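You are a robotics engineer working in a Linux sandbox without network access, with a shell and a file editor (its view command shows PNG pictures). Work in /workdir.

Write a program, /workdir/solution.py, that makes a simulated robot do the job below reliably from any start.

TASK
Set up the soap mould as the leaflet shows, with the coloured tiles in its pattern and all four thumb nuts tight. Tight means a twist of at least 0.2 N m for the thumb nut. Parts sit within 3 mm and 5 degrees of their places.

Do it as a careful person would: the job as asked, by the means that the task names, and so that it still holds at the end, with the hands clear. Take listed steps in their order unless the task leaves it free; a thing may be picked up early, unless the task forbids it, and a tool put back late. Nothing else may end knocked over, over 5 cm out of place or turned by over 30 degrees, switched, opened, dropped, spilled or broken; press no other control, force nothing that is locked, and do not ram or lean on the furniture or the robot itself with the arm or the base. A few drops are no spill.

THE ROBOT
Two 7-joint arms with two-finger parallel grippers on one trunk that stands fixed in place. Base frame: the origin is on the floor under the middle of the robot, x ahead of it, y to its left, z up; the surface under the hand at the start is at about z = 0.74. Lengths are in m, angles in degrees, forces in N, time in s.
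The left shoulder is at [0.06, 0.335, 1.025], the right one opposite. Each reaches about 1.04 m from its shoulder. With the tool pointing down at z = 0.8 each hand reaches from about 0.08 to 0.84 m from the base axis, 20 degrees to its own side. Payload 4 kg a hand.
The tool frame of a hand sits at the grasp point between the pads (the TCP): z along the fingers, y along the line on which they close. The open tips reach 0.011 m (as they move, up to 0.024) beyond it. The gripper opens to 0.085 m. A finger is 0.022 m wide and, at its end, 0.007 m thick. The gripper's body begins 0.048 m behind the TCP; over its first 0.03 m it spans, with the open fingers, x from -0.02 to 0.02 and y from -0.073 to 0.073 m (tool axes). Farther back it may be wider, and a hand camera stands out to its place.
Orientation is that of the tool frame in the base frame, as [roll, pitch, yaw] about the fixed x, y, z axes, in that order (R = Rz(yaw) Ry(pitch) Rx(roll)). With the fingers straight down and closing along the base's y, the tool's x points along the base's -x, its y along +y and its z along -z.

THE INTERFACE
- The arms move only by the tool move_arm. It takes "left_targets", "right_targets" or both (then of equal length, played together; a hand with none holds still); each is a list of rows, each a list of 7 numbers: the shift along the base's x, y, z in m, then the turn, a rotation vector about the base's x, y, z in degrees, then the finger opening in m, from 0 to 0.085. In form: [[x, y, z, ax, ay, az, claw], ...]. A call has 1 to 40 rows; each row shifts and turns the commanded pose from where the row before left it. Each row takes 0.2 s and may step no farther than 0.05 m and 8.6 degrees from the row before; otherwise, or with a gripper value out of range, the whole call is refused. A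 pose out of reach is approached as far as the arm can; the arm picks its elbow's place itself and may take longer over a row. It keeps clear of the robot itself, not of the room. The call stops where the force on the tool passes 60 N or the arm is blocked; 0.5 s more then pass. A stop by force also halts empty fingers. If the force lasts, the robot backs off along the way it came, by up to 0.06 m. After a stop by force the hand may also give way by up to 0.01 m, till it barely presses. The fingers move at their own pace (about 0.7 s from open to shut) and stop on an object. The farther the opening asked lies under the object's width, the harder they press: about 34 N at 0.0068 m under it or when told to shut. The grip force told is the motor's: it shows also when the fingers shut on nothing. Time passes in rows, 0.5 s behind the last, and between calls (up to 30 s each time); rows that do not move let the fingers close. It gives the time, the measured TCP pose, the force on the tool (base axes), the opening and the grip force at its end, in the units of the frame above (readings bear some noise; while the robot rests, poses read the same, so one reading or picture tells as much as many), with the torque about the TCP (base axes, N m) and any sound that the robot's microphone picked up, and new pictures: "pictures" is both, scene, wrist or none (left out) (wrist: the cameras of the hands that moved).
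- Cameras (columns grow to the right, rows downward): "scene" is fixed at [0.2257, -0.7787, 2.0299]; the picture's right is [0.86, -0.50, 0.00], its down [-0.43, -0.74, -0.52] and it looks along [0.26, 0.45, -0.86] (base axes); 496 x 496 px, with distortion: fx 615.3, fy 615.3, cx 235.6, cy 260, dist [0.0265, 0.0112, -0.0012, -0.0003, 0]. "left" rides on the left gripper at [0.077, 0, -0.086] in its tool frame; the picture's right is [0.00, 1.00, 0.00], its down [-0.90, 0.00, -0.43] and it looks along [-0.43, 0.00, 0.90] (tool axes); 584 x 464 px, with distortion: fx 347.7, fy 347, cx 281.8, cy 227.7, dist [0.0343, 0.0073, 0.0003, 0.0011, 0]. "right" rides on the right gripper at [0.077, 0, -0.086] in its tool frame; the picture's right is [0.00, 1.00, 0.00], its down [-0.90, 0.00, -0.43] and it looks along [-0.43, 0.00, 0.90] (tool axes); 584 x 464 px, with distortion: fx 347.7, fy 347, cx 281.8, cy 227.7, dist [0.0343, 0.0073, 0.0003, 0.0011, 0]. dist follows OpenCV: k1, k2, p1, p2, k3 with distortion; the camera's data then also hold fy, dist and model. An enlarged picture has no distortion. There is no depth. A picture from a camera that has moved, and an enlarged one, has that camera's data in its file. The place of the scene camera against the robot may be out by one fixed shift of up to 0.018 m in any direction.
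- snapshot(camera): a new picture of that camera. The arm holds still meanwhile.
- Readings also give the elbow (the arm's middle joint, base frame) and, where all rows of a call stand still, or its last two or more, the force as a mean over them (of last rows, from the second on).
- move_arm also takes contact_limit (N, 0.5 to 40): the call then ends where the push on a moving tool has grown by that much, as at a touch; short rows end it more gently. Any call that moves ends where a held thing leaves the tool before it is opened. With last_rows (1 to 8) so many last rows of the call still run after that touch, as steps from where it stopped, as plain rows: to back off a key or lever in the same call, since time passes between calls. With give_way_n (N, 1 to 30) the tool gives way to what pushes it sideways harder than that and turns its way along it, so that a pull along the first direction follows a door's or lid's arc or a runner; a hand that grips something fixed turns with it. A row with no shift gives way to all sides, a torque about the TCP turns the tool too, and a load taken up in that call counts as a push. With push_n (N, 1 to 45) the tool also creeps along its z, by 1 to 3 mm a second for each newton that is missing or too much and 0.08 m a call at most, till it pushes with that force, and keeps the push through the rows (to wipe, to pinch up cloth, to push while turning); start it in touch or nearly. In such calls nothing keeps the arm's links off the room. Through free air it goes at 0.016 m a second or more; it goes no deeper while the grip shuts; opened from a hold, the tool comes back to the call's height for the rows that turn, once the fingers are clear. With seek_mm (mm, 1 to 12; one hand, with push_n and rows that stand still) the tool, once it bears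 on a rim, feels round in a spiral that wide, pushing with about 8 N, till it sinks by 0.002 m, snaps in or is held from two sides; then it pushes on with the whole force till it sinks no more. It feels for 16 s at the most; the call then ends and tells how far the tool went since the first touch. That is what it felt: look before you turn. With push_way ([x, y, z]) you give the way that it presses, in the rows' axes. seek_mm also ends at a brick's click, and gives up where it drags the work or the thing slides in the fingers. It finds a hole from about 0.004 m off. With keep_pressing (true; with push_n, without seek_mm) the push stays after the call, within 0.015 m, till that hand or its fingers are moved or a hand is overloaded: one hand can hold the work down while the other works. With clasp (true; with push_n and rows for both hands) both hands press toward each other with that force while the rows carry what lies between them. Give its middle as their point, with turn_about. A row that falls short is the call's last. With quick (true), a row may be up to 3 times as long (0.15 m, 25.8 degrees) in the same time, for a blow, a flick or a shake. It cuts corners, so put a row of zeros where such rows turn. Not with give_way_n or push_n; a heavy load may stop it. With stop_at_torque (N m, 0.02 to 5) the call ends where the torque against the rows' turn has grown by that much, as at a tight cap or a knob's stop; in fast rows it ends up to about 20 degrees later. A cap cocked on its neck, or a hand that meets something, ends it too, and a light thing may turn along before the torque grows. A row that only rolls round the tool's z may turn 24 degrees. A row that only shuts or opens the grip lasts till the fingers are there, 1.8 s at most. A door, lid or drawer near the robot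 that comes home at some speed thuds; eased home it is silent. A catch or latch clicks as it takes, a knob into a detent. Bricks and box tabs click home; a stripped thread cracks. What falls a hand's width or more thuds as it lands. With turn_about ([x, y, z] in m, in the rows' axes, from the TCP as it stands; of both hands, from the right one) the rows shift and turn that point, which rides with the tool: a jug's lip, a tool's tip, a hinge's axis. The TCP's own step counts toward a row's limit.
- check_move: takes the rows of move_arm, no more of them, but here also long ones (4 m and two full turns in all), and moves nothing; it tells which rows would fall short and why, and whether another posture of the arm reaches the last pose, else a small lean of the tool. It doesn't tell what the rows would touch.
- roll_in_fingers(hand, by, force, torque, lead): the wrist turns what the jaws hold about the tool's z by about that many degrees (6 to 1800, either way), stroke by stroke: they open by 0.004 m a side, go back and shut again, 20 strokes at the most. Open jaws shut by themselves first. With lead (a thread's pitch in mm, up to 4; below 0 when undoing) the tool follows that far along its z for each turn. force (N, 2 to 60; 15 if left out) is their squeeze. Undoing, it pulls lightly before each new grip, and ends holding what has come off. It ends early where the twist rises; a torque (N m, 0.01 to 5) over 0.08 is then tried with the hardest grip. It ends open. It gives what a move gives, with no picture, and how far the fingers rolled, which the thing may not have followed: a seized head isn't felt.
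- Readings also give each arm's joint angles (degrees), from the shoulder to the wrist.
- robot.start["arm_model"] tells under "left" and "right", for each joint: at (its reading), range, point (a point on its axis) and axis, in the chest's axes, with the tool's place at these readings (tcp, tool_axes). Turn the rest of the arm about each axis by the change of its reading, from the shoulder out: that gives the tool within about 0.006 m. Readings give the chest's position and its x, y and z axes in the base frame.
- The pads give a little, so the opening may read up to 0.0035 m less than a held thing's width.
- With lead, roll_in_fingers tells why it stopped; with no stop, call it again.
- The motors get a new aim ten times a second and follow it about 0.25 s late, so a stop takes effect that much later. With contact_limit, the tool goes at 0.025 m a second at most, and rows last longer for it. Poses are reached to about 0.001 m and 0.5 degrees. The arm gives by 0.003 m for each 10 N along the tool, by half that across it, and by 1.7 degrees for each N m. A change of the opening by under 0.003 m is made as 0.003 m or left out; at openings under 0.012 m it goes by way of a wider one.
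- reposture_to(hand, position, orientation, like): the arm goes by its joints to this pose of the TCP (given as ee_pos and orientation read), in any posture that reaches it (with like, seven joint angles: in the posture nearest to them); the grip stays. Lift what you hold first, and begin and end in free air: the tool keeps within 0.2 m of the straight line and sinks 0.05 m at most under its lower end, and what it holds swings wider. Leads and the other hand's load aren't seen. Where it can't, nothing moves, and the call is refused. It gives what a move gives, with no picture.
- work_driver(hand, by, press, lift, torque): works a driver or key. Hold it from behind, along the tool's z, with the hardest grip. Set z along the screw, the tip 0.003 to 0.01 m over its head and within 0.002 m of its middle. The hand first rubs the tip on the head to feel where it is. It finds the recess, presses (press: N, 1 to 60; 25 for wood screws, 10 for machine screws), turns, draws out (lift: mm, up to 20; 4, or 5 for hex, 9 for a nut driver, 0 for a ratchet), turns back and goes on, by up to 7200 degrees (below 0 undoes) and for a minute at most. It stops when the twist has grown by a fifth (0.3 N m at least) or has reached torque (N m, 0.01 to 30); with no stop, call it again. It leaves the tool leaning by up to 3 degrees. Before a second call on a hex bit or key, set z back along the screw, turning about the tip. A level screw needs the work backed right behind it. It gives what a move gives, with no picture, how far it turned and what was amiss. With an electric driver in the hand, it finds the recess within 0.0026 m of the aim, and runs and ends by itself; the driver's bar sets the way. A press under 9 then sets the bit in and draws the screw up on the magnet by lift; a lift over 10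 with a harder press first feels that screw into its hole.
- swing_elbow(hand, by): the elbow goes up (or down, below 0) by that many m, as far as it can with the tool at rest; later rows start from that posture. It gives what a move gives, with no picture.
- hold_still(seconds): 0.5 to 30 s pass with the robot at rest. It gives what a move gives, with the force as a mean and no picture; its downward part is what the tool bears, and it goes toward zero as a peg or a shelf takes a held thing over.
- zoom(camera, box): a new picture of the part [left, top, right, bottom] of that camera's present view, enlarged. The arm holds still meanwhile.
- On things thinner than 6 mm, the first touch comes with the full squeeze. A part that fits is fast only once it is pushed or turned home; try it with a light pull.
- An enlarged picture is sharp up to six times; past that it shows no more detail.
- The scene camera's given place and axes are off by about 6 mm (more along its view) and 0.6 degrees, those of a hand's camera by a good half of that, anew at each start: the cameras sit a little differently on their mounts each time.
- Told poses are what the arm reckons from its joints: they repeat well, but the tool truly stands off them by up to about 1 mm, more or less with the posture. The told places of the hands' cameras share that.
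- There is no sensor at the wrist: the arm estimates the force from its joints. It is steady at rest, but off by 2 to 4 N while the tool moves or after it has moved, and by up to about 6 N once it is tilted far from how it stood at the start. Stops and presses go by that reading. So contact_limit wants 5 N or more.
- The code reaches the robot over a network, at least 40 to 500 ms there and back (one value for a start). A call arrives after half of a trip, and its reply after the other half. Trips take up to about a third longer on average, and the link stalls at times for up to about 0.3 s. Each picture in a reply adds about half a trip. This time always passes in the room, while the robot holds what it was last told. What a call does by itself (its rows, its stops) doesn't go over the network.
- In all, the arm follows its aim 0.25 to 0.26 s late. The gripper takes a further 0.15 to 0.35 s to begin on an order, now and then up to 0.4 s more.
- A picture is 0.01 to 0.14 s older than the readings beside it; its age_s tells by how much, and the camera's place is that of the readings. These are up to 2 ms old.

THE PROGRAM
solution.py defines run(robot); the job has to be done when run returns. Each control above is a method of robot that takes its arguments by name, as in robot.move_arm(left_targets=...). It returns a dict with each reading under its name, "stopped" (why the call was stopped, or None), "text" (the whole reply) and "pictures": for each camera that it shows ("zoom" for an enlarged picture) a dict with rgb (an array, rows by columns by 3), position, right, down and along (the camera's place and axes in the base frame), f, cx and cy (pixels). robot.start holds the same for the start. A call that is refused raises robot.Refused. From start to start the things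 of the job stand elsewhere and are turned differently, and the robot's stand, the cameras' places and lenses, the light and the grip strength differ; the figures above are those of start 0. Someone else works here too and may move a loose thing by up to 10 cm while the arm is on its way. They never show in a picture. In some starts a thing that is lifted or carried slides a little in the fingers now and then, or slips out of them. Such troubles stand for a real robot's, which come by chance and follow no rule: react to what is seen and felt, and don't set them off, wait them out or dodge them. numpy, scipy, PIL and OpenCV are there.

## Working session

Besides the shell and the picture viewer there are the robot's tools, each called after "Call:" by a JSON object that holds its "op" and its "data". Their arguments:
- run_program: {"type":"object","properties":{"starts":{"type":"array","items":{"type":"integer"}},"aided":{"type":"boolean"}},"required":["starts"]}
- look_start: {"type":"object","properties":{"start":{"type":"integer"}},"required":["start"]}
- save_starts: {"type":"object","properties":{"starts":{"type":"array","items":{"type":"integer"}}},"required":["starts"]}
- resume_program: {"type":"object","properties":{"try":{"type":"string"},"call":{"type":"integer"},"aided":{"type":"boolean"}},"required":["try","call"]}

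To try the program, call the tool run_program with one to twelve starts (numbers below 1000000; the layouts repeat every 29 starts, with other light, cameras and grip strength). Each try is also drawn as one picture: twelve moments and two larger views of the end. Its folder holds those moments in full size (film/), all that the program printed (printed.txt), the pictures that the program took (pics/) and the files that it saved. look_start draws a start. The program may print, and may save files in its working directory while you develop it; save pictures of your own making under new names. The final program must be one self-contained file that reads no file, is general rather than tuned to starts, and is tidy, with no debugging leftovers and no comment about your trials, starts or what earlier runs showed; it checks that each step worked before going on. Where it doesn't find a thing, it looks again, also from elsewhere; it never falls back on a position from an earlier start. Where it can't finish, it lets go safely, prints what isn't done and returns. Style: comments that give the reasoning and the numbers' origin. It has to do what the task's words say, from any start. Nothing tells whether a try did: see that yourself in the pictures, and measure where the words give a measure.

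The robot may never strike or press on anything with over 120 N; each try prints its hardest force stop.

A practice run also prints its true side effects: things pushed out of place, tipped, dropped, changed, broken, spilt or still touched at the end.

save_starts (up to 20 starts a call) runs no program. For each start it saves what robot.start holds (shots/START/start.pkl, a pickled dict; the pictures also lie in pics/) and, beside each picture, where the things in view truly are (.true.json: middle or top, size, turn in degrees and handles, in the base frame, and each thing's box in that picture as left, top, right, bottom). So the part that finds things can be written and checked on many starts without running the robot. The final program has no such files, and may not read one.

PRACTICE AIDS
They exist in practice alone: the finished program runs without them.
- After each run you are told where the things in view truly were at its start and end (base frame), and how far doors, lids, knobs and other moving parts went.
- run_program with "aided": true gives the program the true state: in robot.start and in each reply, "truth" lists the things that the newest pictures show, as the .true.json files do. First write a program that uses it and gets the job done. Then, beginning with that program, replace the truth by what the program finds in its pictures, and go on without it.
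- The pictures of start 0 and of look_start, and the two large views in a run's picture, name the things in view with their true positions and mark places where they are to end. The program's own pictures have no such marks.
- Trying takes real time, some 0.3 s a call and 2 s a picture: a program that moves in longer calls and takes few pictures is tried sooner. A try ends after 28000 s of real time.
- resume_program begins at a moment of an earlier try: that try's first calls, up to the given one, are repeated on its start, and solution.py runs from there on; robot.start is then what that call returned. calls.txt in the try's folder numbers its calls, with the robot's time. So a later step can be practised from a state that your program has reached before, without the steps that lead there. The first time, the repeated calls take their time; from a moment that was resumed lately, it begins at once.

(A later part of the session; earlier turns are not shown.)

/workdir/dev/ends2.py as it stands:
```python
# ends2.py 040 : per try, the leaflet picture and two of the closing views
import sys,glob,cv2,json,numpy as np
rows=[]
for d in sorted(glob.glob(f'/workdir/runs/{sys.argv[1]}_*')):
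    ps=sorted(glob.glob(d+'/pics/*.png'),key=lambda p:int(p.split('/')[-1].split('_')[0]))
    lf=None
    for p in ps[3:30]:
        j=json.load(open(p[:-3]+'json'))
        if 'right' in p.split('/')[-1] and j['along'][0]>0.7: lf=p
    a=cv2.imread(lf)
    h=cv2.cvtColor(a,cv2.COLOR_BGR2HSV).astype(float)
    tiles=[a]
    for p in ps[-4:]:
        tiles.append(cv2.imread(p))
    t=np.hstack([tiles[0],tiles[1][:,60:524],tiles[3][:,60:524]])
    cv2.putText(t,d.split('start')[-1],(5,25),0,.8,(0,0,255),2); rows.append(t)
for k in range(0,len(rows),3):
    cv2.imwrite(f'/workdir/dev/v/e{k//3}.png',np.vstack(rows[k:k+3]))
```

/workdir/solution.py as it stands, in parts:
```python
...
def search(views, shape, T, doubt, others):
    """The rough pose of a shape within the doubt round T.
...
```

View /workdir/dev/v/e0.png

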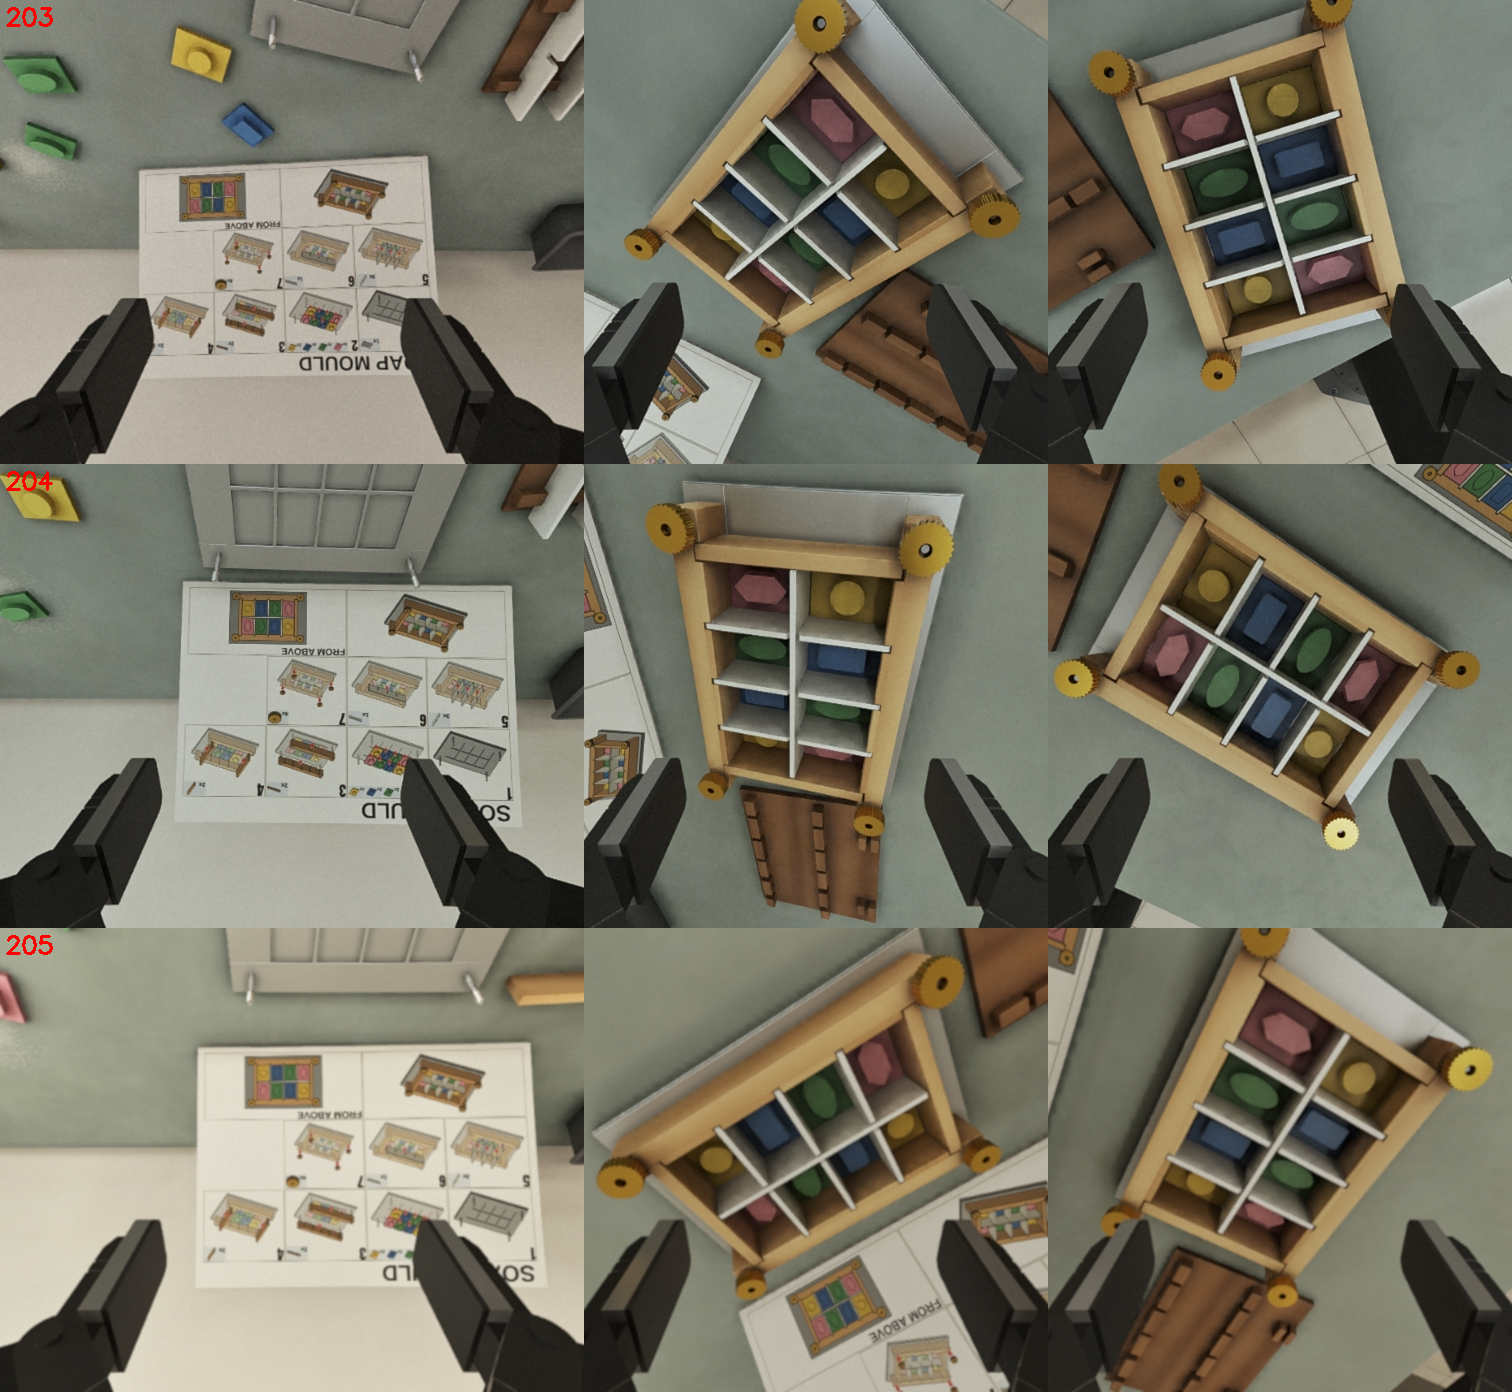

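View /workdir/dev/v/e1.png

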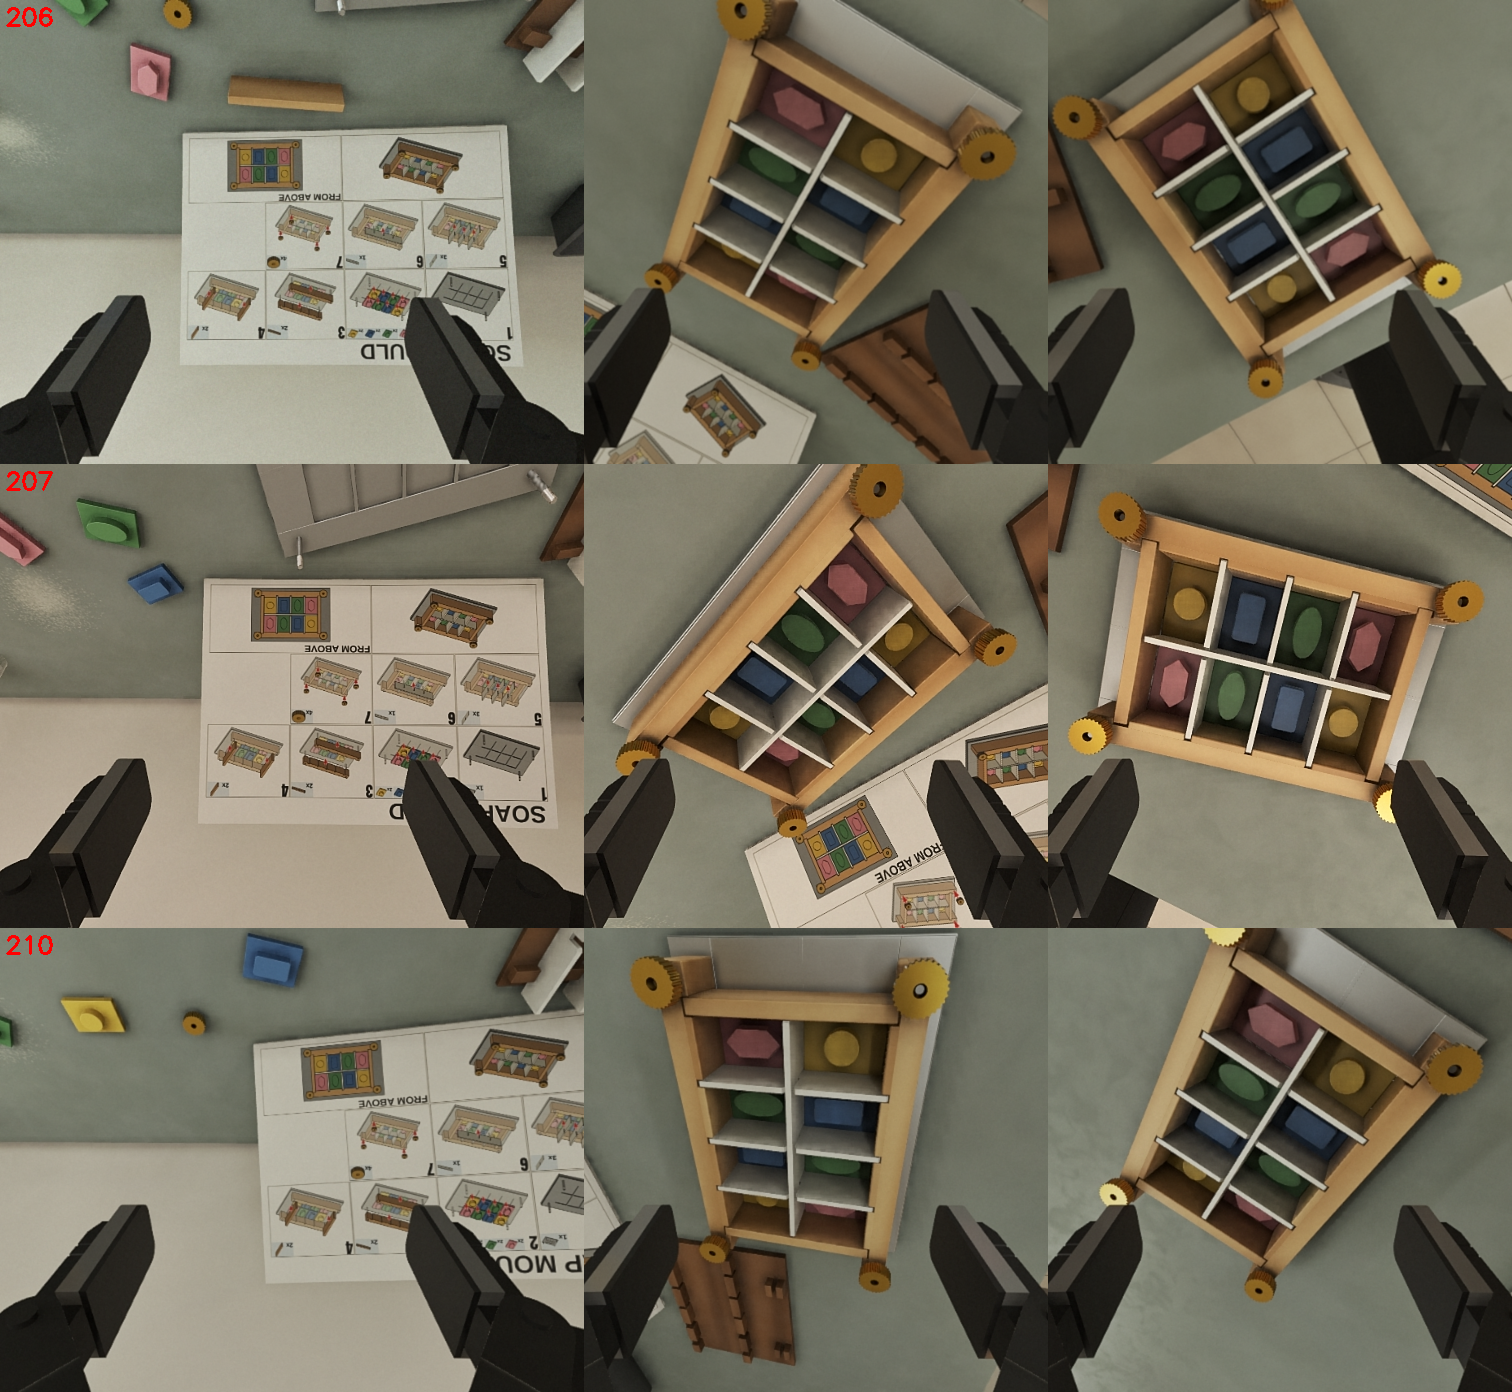

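View /workdir/dev/v/e2.png

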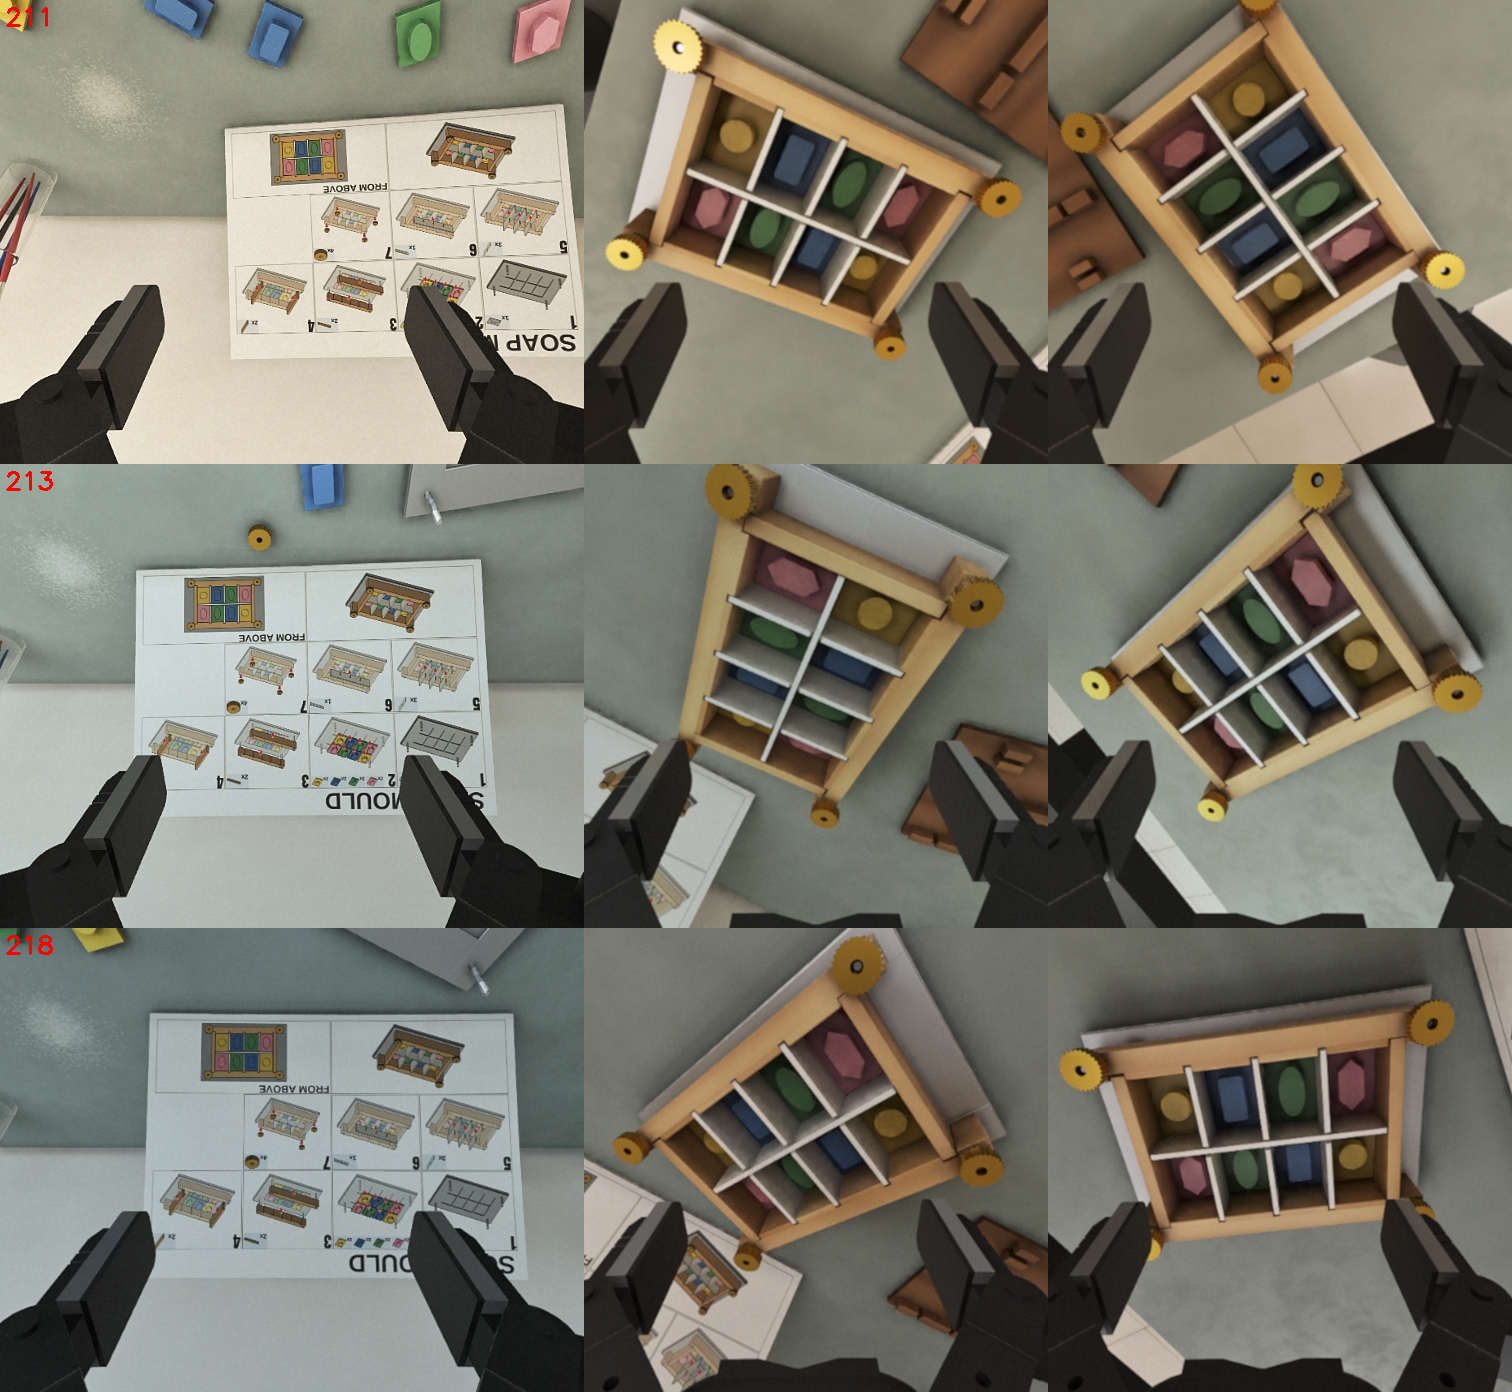

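View /workdir/dev/v/e3.png

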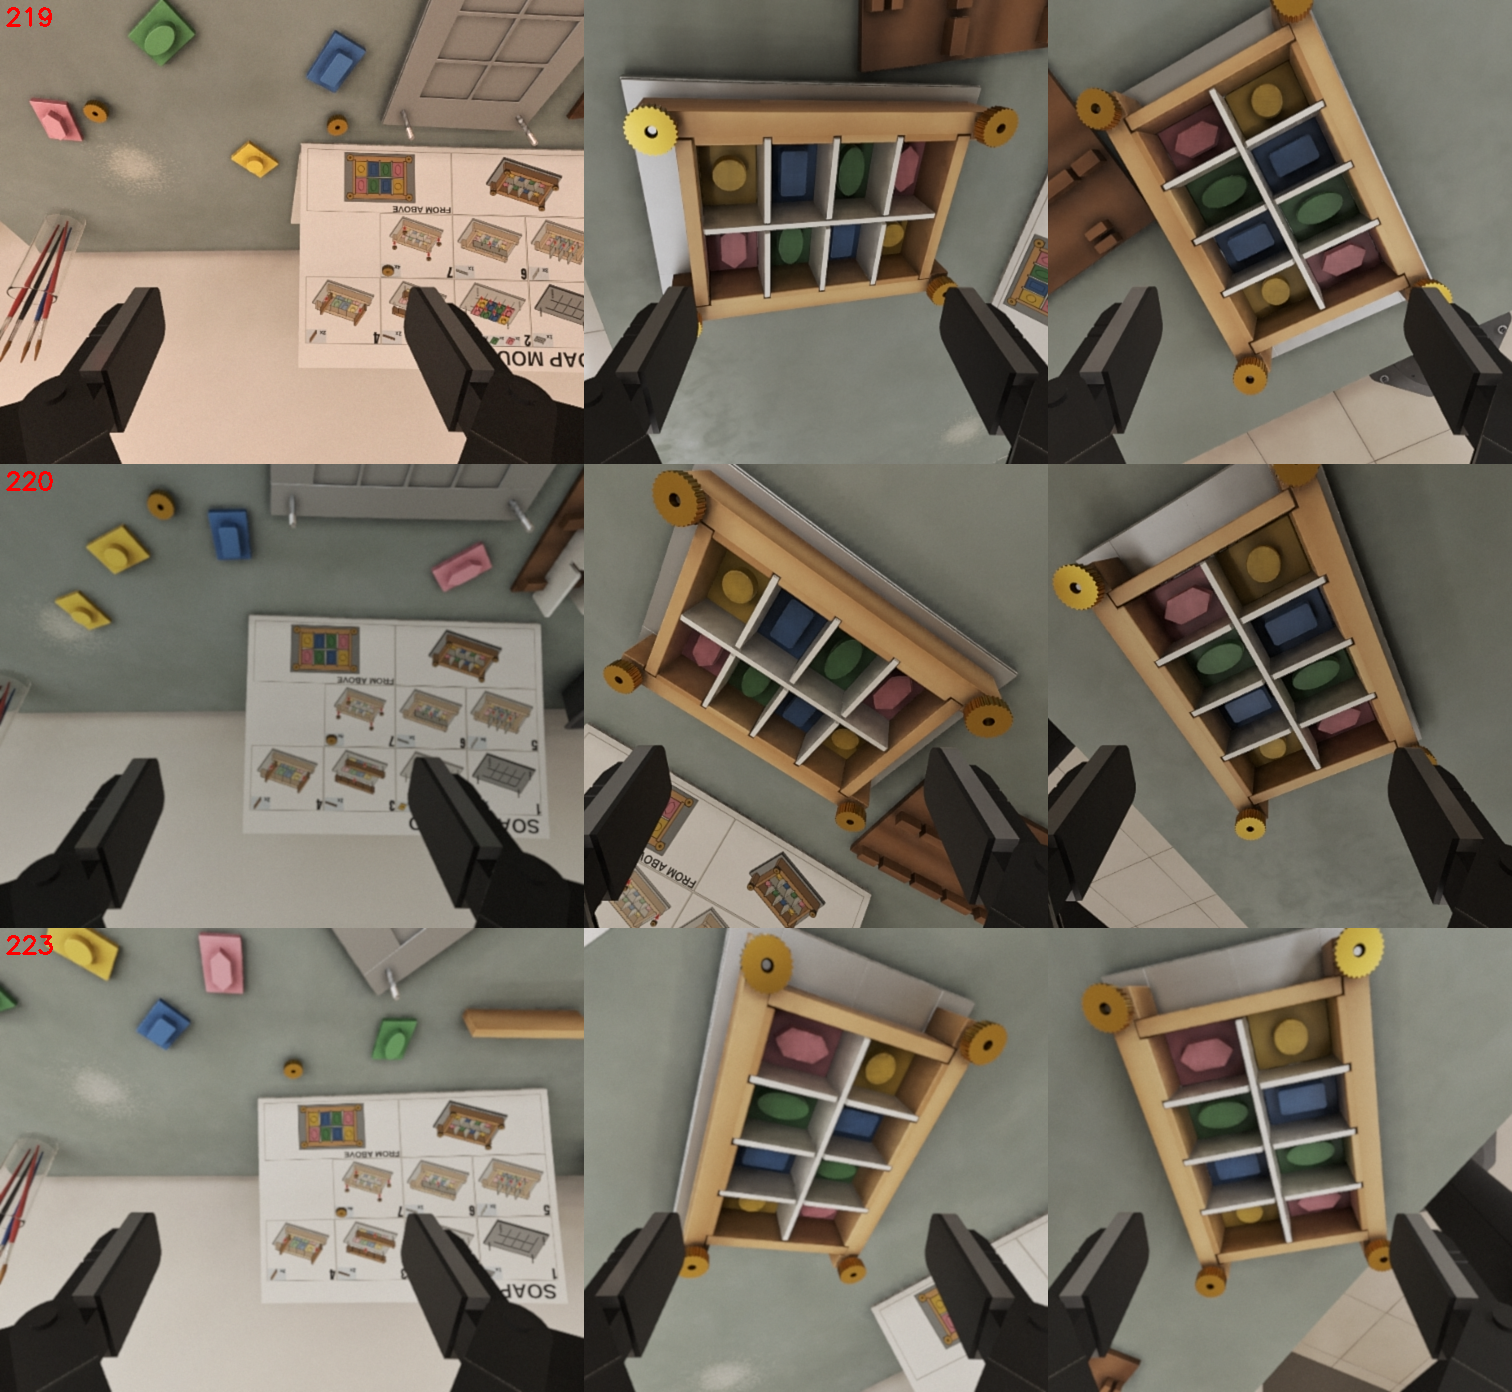

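```bash
cd /workdir; grep -l -i -E "crack|strip" runs/*/calls.log runs/*/*/calls.log 2>/dev/null | head; ls runs/039_start179 | head -20; cat dev/harness.py
```

```text
56:run 033: 4/12 (140,142,145,149). fails: nut on floor 143,144,151; nut unseen 141,150; end board on rack 146; audit/tiles 147; divider in mould ungrippable 148; 62N stop in 140
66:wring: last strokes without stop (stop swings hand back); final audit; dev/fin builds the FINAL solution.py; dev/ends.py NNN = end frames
calls.log
calls.txt
film
film.png
p0003.pkl
p0006.pkl
p0008.pkl
p0011.pkl
p0013.pkl
p0015.pkl
p0018.pkl
p0020.pkl
p0026.pkl
p0033.pkl
p0036.pkl
p0042.pkl
p0051.pkl
p0053.pkl
p0059.pkl
p0065.pkl


# ---- dev harness
import pickle as _pickle, time as _time
class _Spy:
    def __init__(s,robot):
        s._r=robot; s.start=robot.start; s.Refused=robot.Refused; s.n=0; s.f=open('calls.log','w'); s.last=dict(robot.start); s.tag=''
        _pickle.dump(dict(robot.start),open('start.pkl','wb'))
    def __getattr__(s,name):
        def f(**k):
            r=getattr(s._r,name)(**k); s.n+=1; s.last.update(r)
            h='left' if ('left_targets' in k or k.get('hand')=='left' or k.get('camera')=='left') else 'right'
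            o={a:(b if not a.endswith('targets') else len(b)) for a,b in k.items()}
            L=s.last
            s.f.write(f"{s.n} t={L['time_s']} {name} {o} -> {L[h+'_ee_pos']} {L[h+'_orientation']} F{L[h+'_contact_force']} T{L[h+'_ft_torque']} w{L[h+'_grip_width']} g{L[h+'_grip_force']} q7={L[h+'_joint angles'][6]} {r.get('stopped') or ''}")
            ex={a:b for a,b in r.items() if a not in s.start and a not in('truth',) and 'allow a turn' not in a}
            s.f.write(f" {ex if ex else ''}\n"); s.f.flush()
            for c,p in r.get('pictures',{}).items():
                p=dict(p); p['hand']=h; p['r']={a:b for a,b in L.items() if a not in('pictures','text','arm_model')}
                p['png']=cv2.imencode('.png',p.pop('rgb'))[1]
                _pickle.dump(p,open(f'p{s.n:04d}.pkl','wb'))
            return r
        return f
def S(d): return np.round(np.asarray(d)*[1e3,1e3,1e3,57.3,57.3,57.3],2)
_run=run
_spy=None
def note(*a):
    _spy.f.write('   # '+' '.join(str(np.round(x,2 if np.abs(x).max()>1.2 or np.size(x)==3 else 4).tolist() if isinstance(x,(np.ndarray,np.floating,float)) else x) for x in a)+'\n'); _spy.f.flush()
def run(robot):
    global _spy
    _spy=_Spy(robot); t=_time.time()
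    try: _run(_spy)
    finally: note('real time',_time.time()-t)
class _P(_pickle.Pickler):
    def persistent_id(s,o):
        if isinstance(o,Kind): return ('k',o.name)
        if isinstance(o,Link): return ('l',)
        if isinstance(o,type) and globals().get(o.__name__) is o and o.__name__ in ('Scene','Planner','Arm','Part','View','Grip','Shape','Job','Slot','Hands','Dropper'): return ('c',o.__name__)
def checkpoint(b):
    with open(f'state{_spy.n:04d}.pkl','wb') as f: _P(f).dump(b)
    note('checkpoint',_spy.n)
def restore(robot,path):
    link=Link(robot)
    class U(_pickle.Unpickler):
        def persistent_load(s,p):
            if p[0]=='l': return link
            if p[0]=='c': return globals()[p[1]]
            return [k for k in (BASE,RACK,SIDE,END,SHORT,LONG,NUT,*TILES.values()) if k.name==p[1]][0]
    return U(open(path,'rb')).load()
```

```bash
cd /workdir && sed -n '/def wring/,/def tighten/p' src/70_job.py; cat runs/040_start204/printed.txt; cat dev/lg dev/ev
```

```text
    def wring(self, arm, tool):
        """Turn a nut on with the hardest grip; returns whether it proved tight.

        The wrist's torque reading swings by about 0.1 N m, so a single stop at 0.3 proves
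        little, but three do. After a stop the hand swings back a little, so the last strokes
        have none: they go on until the pads slip, at 0.28 to 0.5 N m by the grip's strength."""
        def stroke(**limit):
            arm.aim = arm.pose
            arm.move(tool, rest=1)
            arm.grip(0.0)
            stopped = arm.go(*(tool @ frame(rot=turn("z", a)) for a in range(3, 37, 3)), **limit)
            arm.grip(NUT.width + 2 * PLAY)
            note("stroke", limit, bool(stopped))  #dev
            return bool(stopped)

        stops = []
        while stops.count(True) < 3:
            stops.append(stroke(stop_at_torque=0.3))
            if stops.count(False) == 3:
                return False
        for _ in range(3):
            stroke()
        return True

    def tighten(self, slot):
grooved side at (0, 70) mm on the base: the grooved side does not go in
grooved side at (0, 70) mm on the base: the grooved side does not go in
grooved side at (0, 70) mm on the base: the grooved side does not go in
The mould is set up and its nuts are tight.
#!/bin/sh
# lg run_start from to
awk -v a=$2 -v b=$3 '/^[0-9]/{n=$1} n>=a&&n<=b' /workdir/runs/$(echo $1 | sed s/_/_start/)/calls.log | grep -v '# settle' | sed -e "s/ {'left_mean.*//; s/ {'taken.*//; s/ {'stopped.*//; s/_targets//; s/move_arm //; s/ T\[[^]]*\]//; s/; the commanded.*//; s/'//g; s/ q7=[-0-9.]*//" | cut -c1-${4:-170}
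#!/bin/sh
# ev run_start from [to]: events
awk -v a=$2 -v b=${3:-99999} '/^[0-9]/{n=$1} n>=a&&n<=b&&/=====|TROUBLE|found|inspect|sight|# grip|bottom|seated|stands|set down|offered|base\?/{$1="";print n,$0}' /workdir/runs/$(echo $1 | sed s/_/_start/)/calls.log | cut -c1-${4:-130}
```

```bash
cd /workdir && grep -h -o -i -E "'sound[^,]*,|thud[^']*" runs/039_*/calls.log | sort | uniq -c | head; for d in runs/0[23]*; do [ -f $d/calls.log ] && echo $d $(grep -o ' g[0-9.]* q7' $d/calls.log | tr -d ' g' | sed 's/q7//' | sort -n | tail -1); done | awk '$2>0' | sort -k2 -n | sed -n '1,4p;$!{h;d}' ; for d in runs/0[23]*; do [ -f $d/calls.log ] && echo $d $(grep -o ' g[0-9.]* q7' $d/calls.log | tr -d ' g' | sed 's/q7//' | sort -n | tail -1); done | sort -k2 -n | tail -5
```

```text
      1 thud
runs/024_start77 0.1
runs/024_start59 20.6
runs/026_start111 21.6
runs/039_start202 21.6
runs/028_start112 45.4
runs/027_start80 45.5
runs/039_start200 45.5
runs/025_start56 45.6
runs/026_start79 45.8
```

```bash
cd /workdir && dev/mk && md5sum solution.py dev/solution_final_a.py
```

```text
7e9db7a444a6f3a6af6c68f826d42fbc  solution.py
595a91e3c86f8503b62eb585d197941c  dev/solution_final_a.py
```

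Call:
{"op": "run_program", "data": {"starts": [200,202,204,220]}}

```text
start 200: the program ran to its end; ended at 2164 s after 719 calls; force stops 0; side effects: none; picture: runs/041_start200/film.png
truly, at the start (base frame, m): soap mould base middle [0.46, 0.049, 0.772], turned 172.0 degrees; mould tile middle [0.602, -0.113, 0.749], turned 107.0 degrees; mould tile middle [0.26, -0.392, 0.749], turned -90.0 degrees; mould tile middle [0.588, -0.316, 0.749], turned -108.0 degrees; mould tile middle [0.316, -0.25, 0.749], turned 136.0 degrees; mould tile middle [0.429, -0.239, 0.749], turned -57.0 degrees; mould tile middle [0.477, -0.112, 0.749], turned -90.0 degrees; mould tile middle [0.282, -0.141, 0.749], turned -170.0 degrees; mould tile middle [0.374, -0.12, 0.749], turned -109.0 degrees; grooved side middle [0.278, 0.174, 0.76], turned -89.0 degrees; grooved side middle [0.343, 0.395, 0.76], turned -95.0 degrees; end board middle [0.505, 0.485, 0.764], turned 146.0 degrees; end board middle [0.541, 0.38, 0.768], turned -75.0 degrees; short divider middle [0.551, 0.339, 0.768], turned 15.0 degrees; short divider middle [0.562, 0.298, 0.768], turned 15.0 degrees; short divider middle [0.573, 0.258, 0.768], turned 15.0 degrees
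truly, at the end (base frame, m): soap mould base middle [0.459, 0.049, 0.772], turned 172.0 degrees; mould tile middle [0.524, 0.008, 0.761], turned 172.0 degrees; mould tile middle [0.477, 0.015, 0.761], turned 172.0 degrees; mould tile middle [0.432, 0.021, 0.761], turned -8.0 degrees; mould tile middle [0.387, 0.027, 0.761], turned 172.0 degrees; mould tile middle [0.532, 0.07, 0.761], turned -8.0 degrees; mould tile middle [0.486, 0.077, 0.761], turned -8.0 degrees; mould tile middle [0.44, 0.083, 0.761], turned 172.0 degrees; mould tile middle [0.395, 0.089, 0.761], turned -8.0 degrees; grooved side middle [0.468, 0.119, 0.775], turned -8.0 degrees; grooved side middle [0.449, -0.021, 0.775], turned 172.0 degrees; end board middle [0.554, 0.035, 0.775], turned -8.0 degrees; end board middle [0.364, 0.061, 0.775], turned 172.0 degrees; short divider middle [0.413, 0.055, 0.775], turned -98.0 degrees; short divider middle [0.459, 0.048, 0.775], turned -98.0 degrees; short divider middle [0.504, 0.042, 0.775], turned -98.0 degrees
green tile at (-23, -31) mm on the base: the green tile slipped out of the right hand
end board at (95, 0) mm on the base: the end board does not go in
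thumb nut at (-110, -72) mm on the base: the thumb nut slipped out of the right hand
thumb nut at (-110, 72) mm on the base: the thumb nut could not be gripped: it is not between the fingers
The mould is set up and its nuts are tight.

start 202: the program ran to its end; ended at 2431 s after 829 calls; force stops 0; side effects: none; picture: runs/041_start202/film.png
truly, at the start (base frame, m): soap mould base middle [0.71, -0.053, 0.772], turned -85.0 degrees; mould tile middle [0.947, -0.513, 0.749], turned 136.0 degrees; mould tile middle [0.657, -0.337, 0.749], turned -92.0 degrees; mould tile middle [0.535, -0.312, 0.749], turned 158.0 degrees; mould tile middle [0.743, -0.513, 0.749], turned -43.0 degrees; mould tile middle [0.866, -0.358, 0.749], turned -163.0 degrees; mould tile middle [0.609, -0.254, 0.749], turned -157.0 degrees; mould tile middle [0.56, -0.473, 0.749], turned -91.0 degrees; mould tile middle [0.555, -0.106, 0.749], turned -25.0 degrees; grooved side middle [0.572, 0.292, 0.76], turned -98.0 degrees; grooved side middle [0.5, 0.292, 0.76], turned 89.0 degrees; end board middle [0.763, 0.318, 0.768], turned -96.0 degrees; end board middle [0.874, 0.015, 0.76], turned -10.0 degrees; short divider middle [0.754, 0.233, 0.768], turned -6.0 degrees; short divider middle [0.75, 0.191, 0.768], turned -6.0 degrees; short divider middle [0.746, 0.149, 0.768], turned -6.0 degrees
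truly, at the end (base frame, m): soap mould base middle [0.64, -0.053, 0.772], turned -82.0 degrees; mould tile middle [0.662, 0.019, 0.761], turned 98.0 degrees; mould tile middle [0.668, -0.027, 0.761], turned -82.0 degrees; mould tile middle [0.606, -0.035, 0.761], turned 98.0 degrees; mould tile middle [0.6, 0.01, 0.761], turned -82.0 degrees; mould tile middle [0.681, -0.118, 0.761], turned 98.0 degrees; mould tile middle [0.675, -0.072, 0.761], turned -82.0 degrees; mould tile middle [0.612, -0.081, 0.761], turned -82.0 degrees; mould tile middle [0.618, -0.126, 0.761], turned -82.0 degrees; grooved side middle [0.71, -0.043, 0.775], turned -82.0 degrees; grooved side middle [0.57, -0.063, 0.775], turned 98.0 degrees; end board middle [0.654, -0.148, 0.775], turned -82.0 degrees; end board middle [0.627, 0.042, 0.775], turned 98.0 degrees; short divider middle [0.647, -0.099, 0.775], turned 8.0 degrees; short divider middle [0.64, -0.053, 0.775], turned 8.0 degrees; short divider middle [0.634, -0.008, 0.775], turned 8.0 degrees
yellow tile at (-69, 31) mm on the base: the yellow tile could not be gripped: it is not between the fingers
grooved side at (0, -70) mm on the base: the base is no longer where it was
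The mould is set up and its nuts are tight.

start 204: the program ran to its end; ended at 2323 s after 737 calls; force stops 0; side effects: none; picture: runs/041_start204/film.png
truly, at the start (base frame, m): soap mould base middle [0.683, -0.061, 0.772], turned 88.0 degrees; mould tile middle [0.698, -0.346, 0.749], turned 177.0 degrees; mould tile middle [0.44, -0.438, 0.749], turned 31.0 degrees; mould tile middle [0.843, -0.461, 0.749], turned 12.0 degrees; mould tile middle [0.52, -0.277, 0.749], turned -31.0 degrees; mould tile middle [0.55, -0.468, 0.749], turned 4.0 degrees; mould tile middle [0.542, -0.155, 0.749], turned 3.0 degrees; mould tile middle [0.419, -0.276, 0.749], turned -135.0 degrees; mould tile middle [0.431, -0.196, 0.749], turned -83.0 degrees; grooved side middle [0.494, 0.074, 0.76], turned 90.0 degrees; grooved side middle [0.423, 0.156, 0.76], turned 102.0 degrees; end board middle [0.62, 0.453, 0.76], turned 132.0 degrees; end board middle [0.481, 0.423, 0.76], turned 159.0 degrees; short divider middle [0.647, 0.241, 0.768], turned 3.0 degrees; short divider middle [0.649, 0.199, 0.768], turned 3.0 degrees; short divider middle [0.652, 0.157, 0.768], turned 3.0 degrees
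truly, at the end (base frame, m): soap mould base middle [0.625, -0.045, 0.772], turned 88.0 degrees; mould tile middle [0.659, 0.024, 0.761], turned 88.0 degrees; mould tile middle [0.594, -0.067, 0.761], turned 88.0 degrees; mould tile middle [0.656, -0.068, 0.761], turned -92.0 degrees; mould tile middle [0.597, 0.025, 0.761], turned -91.0 degrees; mould tile middle [0.654, -0.114, 0.761], turned 88.0 degrees; mould tile middle [0.595, -0.02, 0.761], turned 88.0 degrees; mould tile middle [0.657, -0.022, 0.761], turned -92.0 degrees; mould tile middle [0.592, -0.113, 0.761], turned -92.0 degrees; grooved side middle [0.696, -0.047, 0.775], turned -92.0 degrees; grooved side middle [0.555, -0.042, 0.775], turned 88.0 degrees; end board middle [0.623, -0.14, 0.775], turned 88.0 degrees; end board middle [0.629, 0.051, 0.775], turned 88.0 degrees; short divider middle [0.624, -0.091, 0.775], turned -2.0 degrees; short divider middle [0.626, -0.045, 0.775], turned -2.0 degrees; short divider middle [0.626, 0.001, 0.775], turned -2.0 degrees
grooved side at (0, -70) mm on the base: the grooved side does not go in
grooved side at (0, -70) mm on the base: the grooved side does not go in
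short divider at (0, 0) mm on the base: the short divider does not go in
The mould is set up and its nuts are tight.

start 220: the program ran to its end; ended at 3157 s after 975 calls; force stops 0; side effects: none; picture: runs/041_start220/film.png
truly, at the start (base frame, m): soap mould base middle [0.623, 0.023, 0.772], turned 87.0 degrees; mould tile middle [0.755, -0.291, 0.749], turned 26.0 degrees; mould tile middle [0.737, -0.158, 0.749], turned -89.0 degrees; mould tile middle [0.637, -0.514, 0.749], turned -141.0 degrees; mould tile middle [0.784, 0.119, 0.749], turned -141.0 degrees; mould tile middle [0.599, -0.368, 0.749], turned -161.0 degrees; mould tile middle [0.467, 0.128, 0.749], turned 39.0 degrees; mould tile middle [0.5, -0.447, 0.749], turned -44.0 degrees; mould tile middle [0.848, -0.375, 0.749], turned 111.0 degrees; grooved side middle [0.544, 0.448, 0.76], turned 94.0 degrees; grooved side middle [0.455, 0.336, 0.76], turned 81.0 degrees; end board middle [0.815, 0.448, 0.745], turned -87.0 degrees; end board middle [0.734, 0.488, 0.76], turned 83.0 degrees; short divider middle [0.757, 0.308, 0.768], turned 4.0 degrees; short divider middle [0.76, 0.266, 0.768], turned 4.0 degrees; short divider middle [0.763, 0.224, 0.768], turned 4.0 degrees
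truly, at the end (base frame, m): soap mould base middle [0.623, 0.022, 0.772], turned 87.0 degrees; mould tile middle [0.589, -0.045, 0.761], turned 87.0 degrees; mould tile middle [0.655, 0.044, 0.761], turned -93.0 degrees; mould tile middle [0.653, -0.002, 0.761], turned -93.0 degrees; mould tile middle [0.65, -0.048, 0.761], turned -93.0 degrees; mould tile middle [0.595, 0.093, 0.761], turned -92.0 degrees; mould tile middle [0.593, 0.046, 0.761], turned 87.0 degrees; mould tile middle [0.591, 0.0, 0.761], turned -93.0 degrees; mould tile middle [0.657, 0.09, 0.761], turned 87.0 degrees; grooved side middle [0.693, 0.019, 0.775], turned -93.0 degrees; grooved side middle [0.552, 0.025, 0.775], turned 87.0 degrees; end board middle [0.628, 0.117, 0.775], turned 87.0 degrees; end board middle [0.619, -0.073, 0.775], turned 87.0 degrees; short divider middle [0.62, -0.024, 0.775], turned -3.0 degrees; short divider middle [0.623, 0.022, 0.775], turned -3.0 degrees; short divider middle [0.625, 0.067, 0.775], turned -3.0 degrees
end board at (-95, 0) mm on the base: the end board slipped out of the left hand
long divider at (0, 0) mm on the base: the long divider slipped out of the left hand
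thumb nut at (-110, -72) mm on the base: the nut is not tight yet
thumb nut at (-110, 72) mm on the base: the nut is not tight yet
thumb nut at (110, -72) mm on the base: the nut is not tight yet
The mould is set up and its nuts are tight.
```

```bash
cd /workdir && dev/fin && md5sum solution.py; grep -c -i -E "crack" runs/041_*/calls.log; grep -h -o -i -E "'[a-z ]*sound[^}]*" runs/041_*/calls.log | sort | uniq -c | cut -c1-150; cat > dev/tq.py <<'EOF'
import sys,glob,re,numpy as np
for f in sorted(glob.glob(f'/workdir/runs/{sys.argv[1]}*/calls.log')):
    L=open(f).read().split('\n'); out=[]; allv=[]
    T=lambda l: eval(re.search(r' T(\[[^]]*\])',l).group(1))[2]
    calls=[]
    for l in L:
        if l[:1].isdigit():
            calls.append(l)
            if 'roll_in_fingers' in l: out.append('R%s%s'%(re.search(r"'fingers rolled': ([-0-9.]*)",l).group(1), '!' if re.search(r'q7=\S+ [a-zA-Z]',l) else ''))
        if '# stroke' in l:
            if 'stop_at' in l: out.append('s' if 'True' in l else '-')
            else:
                v=T(calls[-2])-T(calls[-1]); allv.append((v,T(calls[-2])-T(calls[-3]))); out.append('%.2f'%v)
        if '# seated thumb' in l: out.append(l.split('nut')[1]+'\n')
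    print(f.split('/')[-2],'grip',max(float(x) for x in re.findall(r' g([0-9.]+) q7',' '.join(L))),'mean',np.mean(allv,0).round(2)); print(' '.join(out))
EOF
python dev/tq.py 041
```

```text
595a91e3c86f8503b62eb585d197941c  solution.py
runs/041_start200/calls.log:0
runs/041_start202/calls.log:0
runs/041_start204/calls.log:0
runs/041_start220/calls.log:0
041_start200 grip 45.7 mean [0.21 0.19]
R900.0 R760.0 R501.0! s s s 0.33 -0.04 0.09  [-0.47, -0.58, -0.8, 0.0, 0.0, 0.0] 1.0 148
 R900.0 R760.0 R508.0! s s s 0.24 0.26 0.22  [0.47, 0.47, -0.23, 0.0, 0.0, 0.0] 1.0 154
 R900.0 R720.0 R547.0! s s s 0.23 -0.03 0.22  [-0.06, -0.62, -0.36, 0.0, 0.0, 0.0] 0.9933 149
 R900.0 R720.0 R541.0! s s s 0.39 0.23 0.42  [0.1, 0.76, -0.04, 0.0, 0.0, 0.0] 1.0 148

041_start202 grip 21.6 mean [0.08 0.14]
R880.0 R900.0 R373.0! s - s s -0.02 -0.03 -0.09  [-0.04, -0.1, -0.4, 0.0, 0.0, 0.0] 0.9933 149
 R900.0 R730.0 R502.0! s - - s - R455.0 - - s - R75.0! s s s 0.11 -0.11 0.13  [0.04, -0.2, -0.58, 0.0, 0.0, 0.0] 0.9932 148
 R890.0 R720.0 R553.0! s - s s 0.10 0.07 0.08  [0.07, 0.09, -0.7, 0.0, 0.0, 0.0] 1.0 148
 R900.0 R900.0 R616.0 - - s s - R468.0 s - s s 0.18 0.29 0.30  [0.32, 0.46, -0.19, 0.0, 0.0, 0.0] 1.0 149

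041_start204 grip 36.6 mean [0.2  0.26]
R900.0 R730.0 R522.0! s s s 0.19 0.28 0.25  [-0.52, 0.23, -0.22, 0.0, 0.0, 0.0] 0.9933 149
 R900.0 R900.0 R352.0! s s s 0.30 0.17 0.32  [-0.12, 0.32, 0.12, 0.0, 0.0, 0.0] 1.0 148
 R880.0 R900.0 R373.0! s s s 0.18 0.09 0.01  [-0.25, -0.77, -0.3, 0.0, 0.0, 0.0] 1.0 148
 R900.0 R730.0 R540.0! s s s 0.26 0.09 0.29  [0.11, -0.23, 0.21, 0.0, 0.0, 0.0] 1.0 148

041_start220 grip 23.8 mean [0.11 0.1 ]
R900.0 R720.0 R541.0! - s - - R377.0 - - - R321.0 - - s s - R378.0 s - - s -  [0.24, 0.85, 0.03, 0.0, 0.0, 0.0] 1.0 149
 R900.0 s s s 0.03 0.10 0.32  [0.68, -0.4, 0.15, 0.0, 0.0, 0.0] 1.0 149
 R900.0 R740.0 R613.0 R303.0 - - - R17.0! - s - - R285.0! s - - -  [0.1, 0.81, -0.06, 0.0, 0.0, 0.0] 0.98 150
 R589.0! s - - s s 0.18 0.29 0.26  [-0.04, 0.8, -0.18, 0.0, 0.0, 0.0] 1.0 149
 R880.0 R720.0 R608.0 R451.0 - - s - R58.0! s s - - - R1.0! s - - -  [-0.69, -0.26, -0.51, 0.0, 0.0, 0.0] 1.0 148
 R102.0! s - - - R39.0! s s s 0.09 0.11 0.04  [-0.65, -0.14, -0.66, 0.0, 0.0, 0.0] 1.0 148
 R900.0 R730.0 R558.0! s s s 0.08 -0.08 -0.06  [0.2, 0.86, -0.7, 0.0, 0.0, 0.0] 0.9932 148
```

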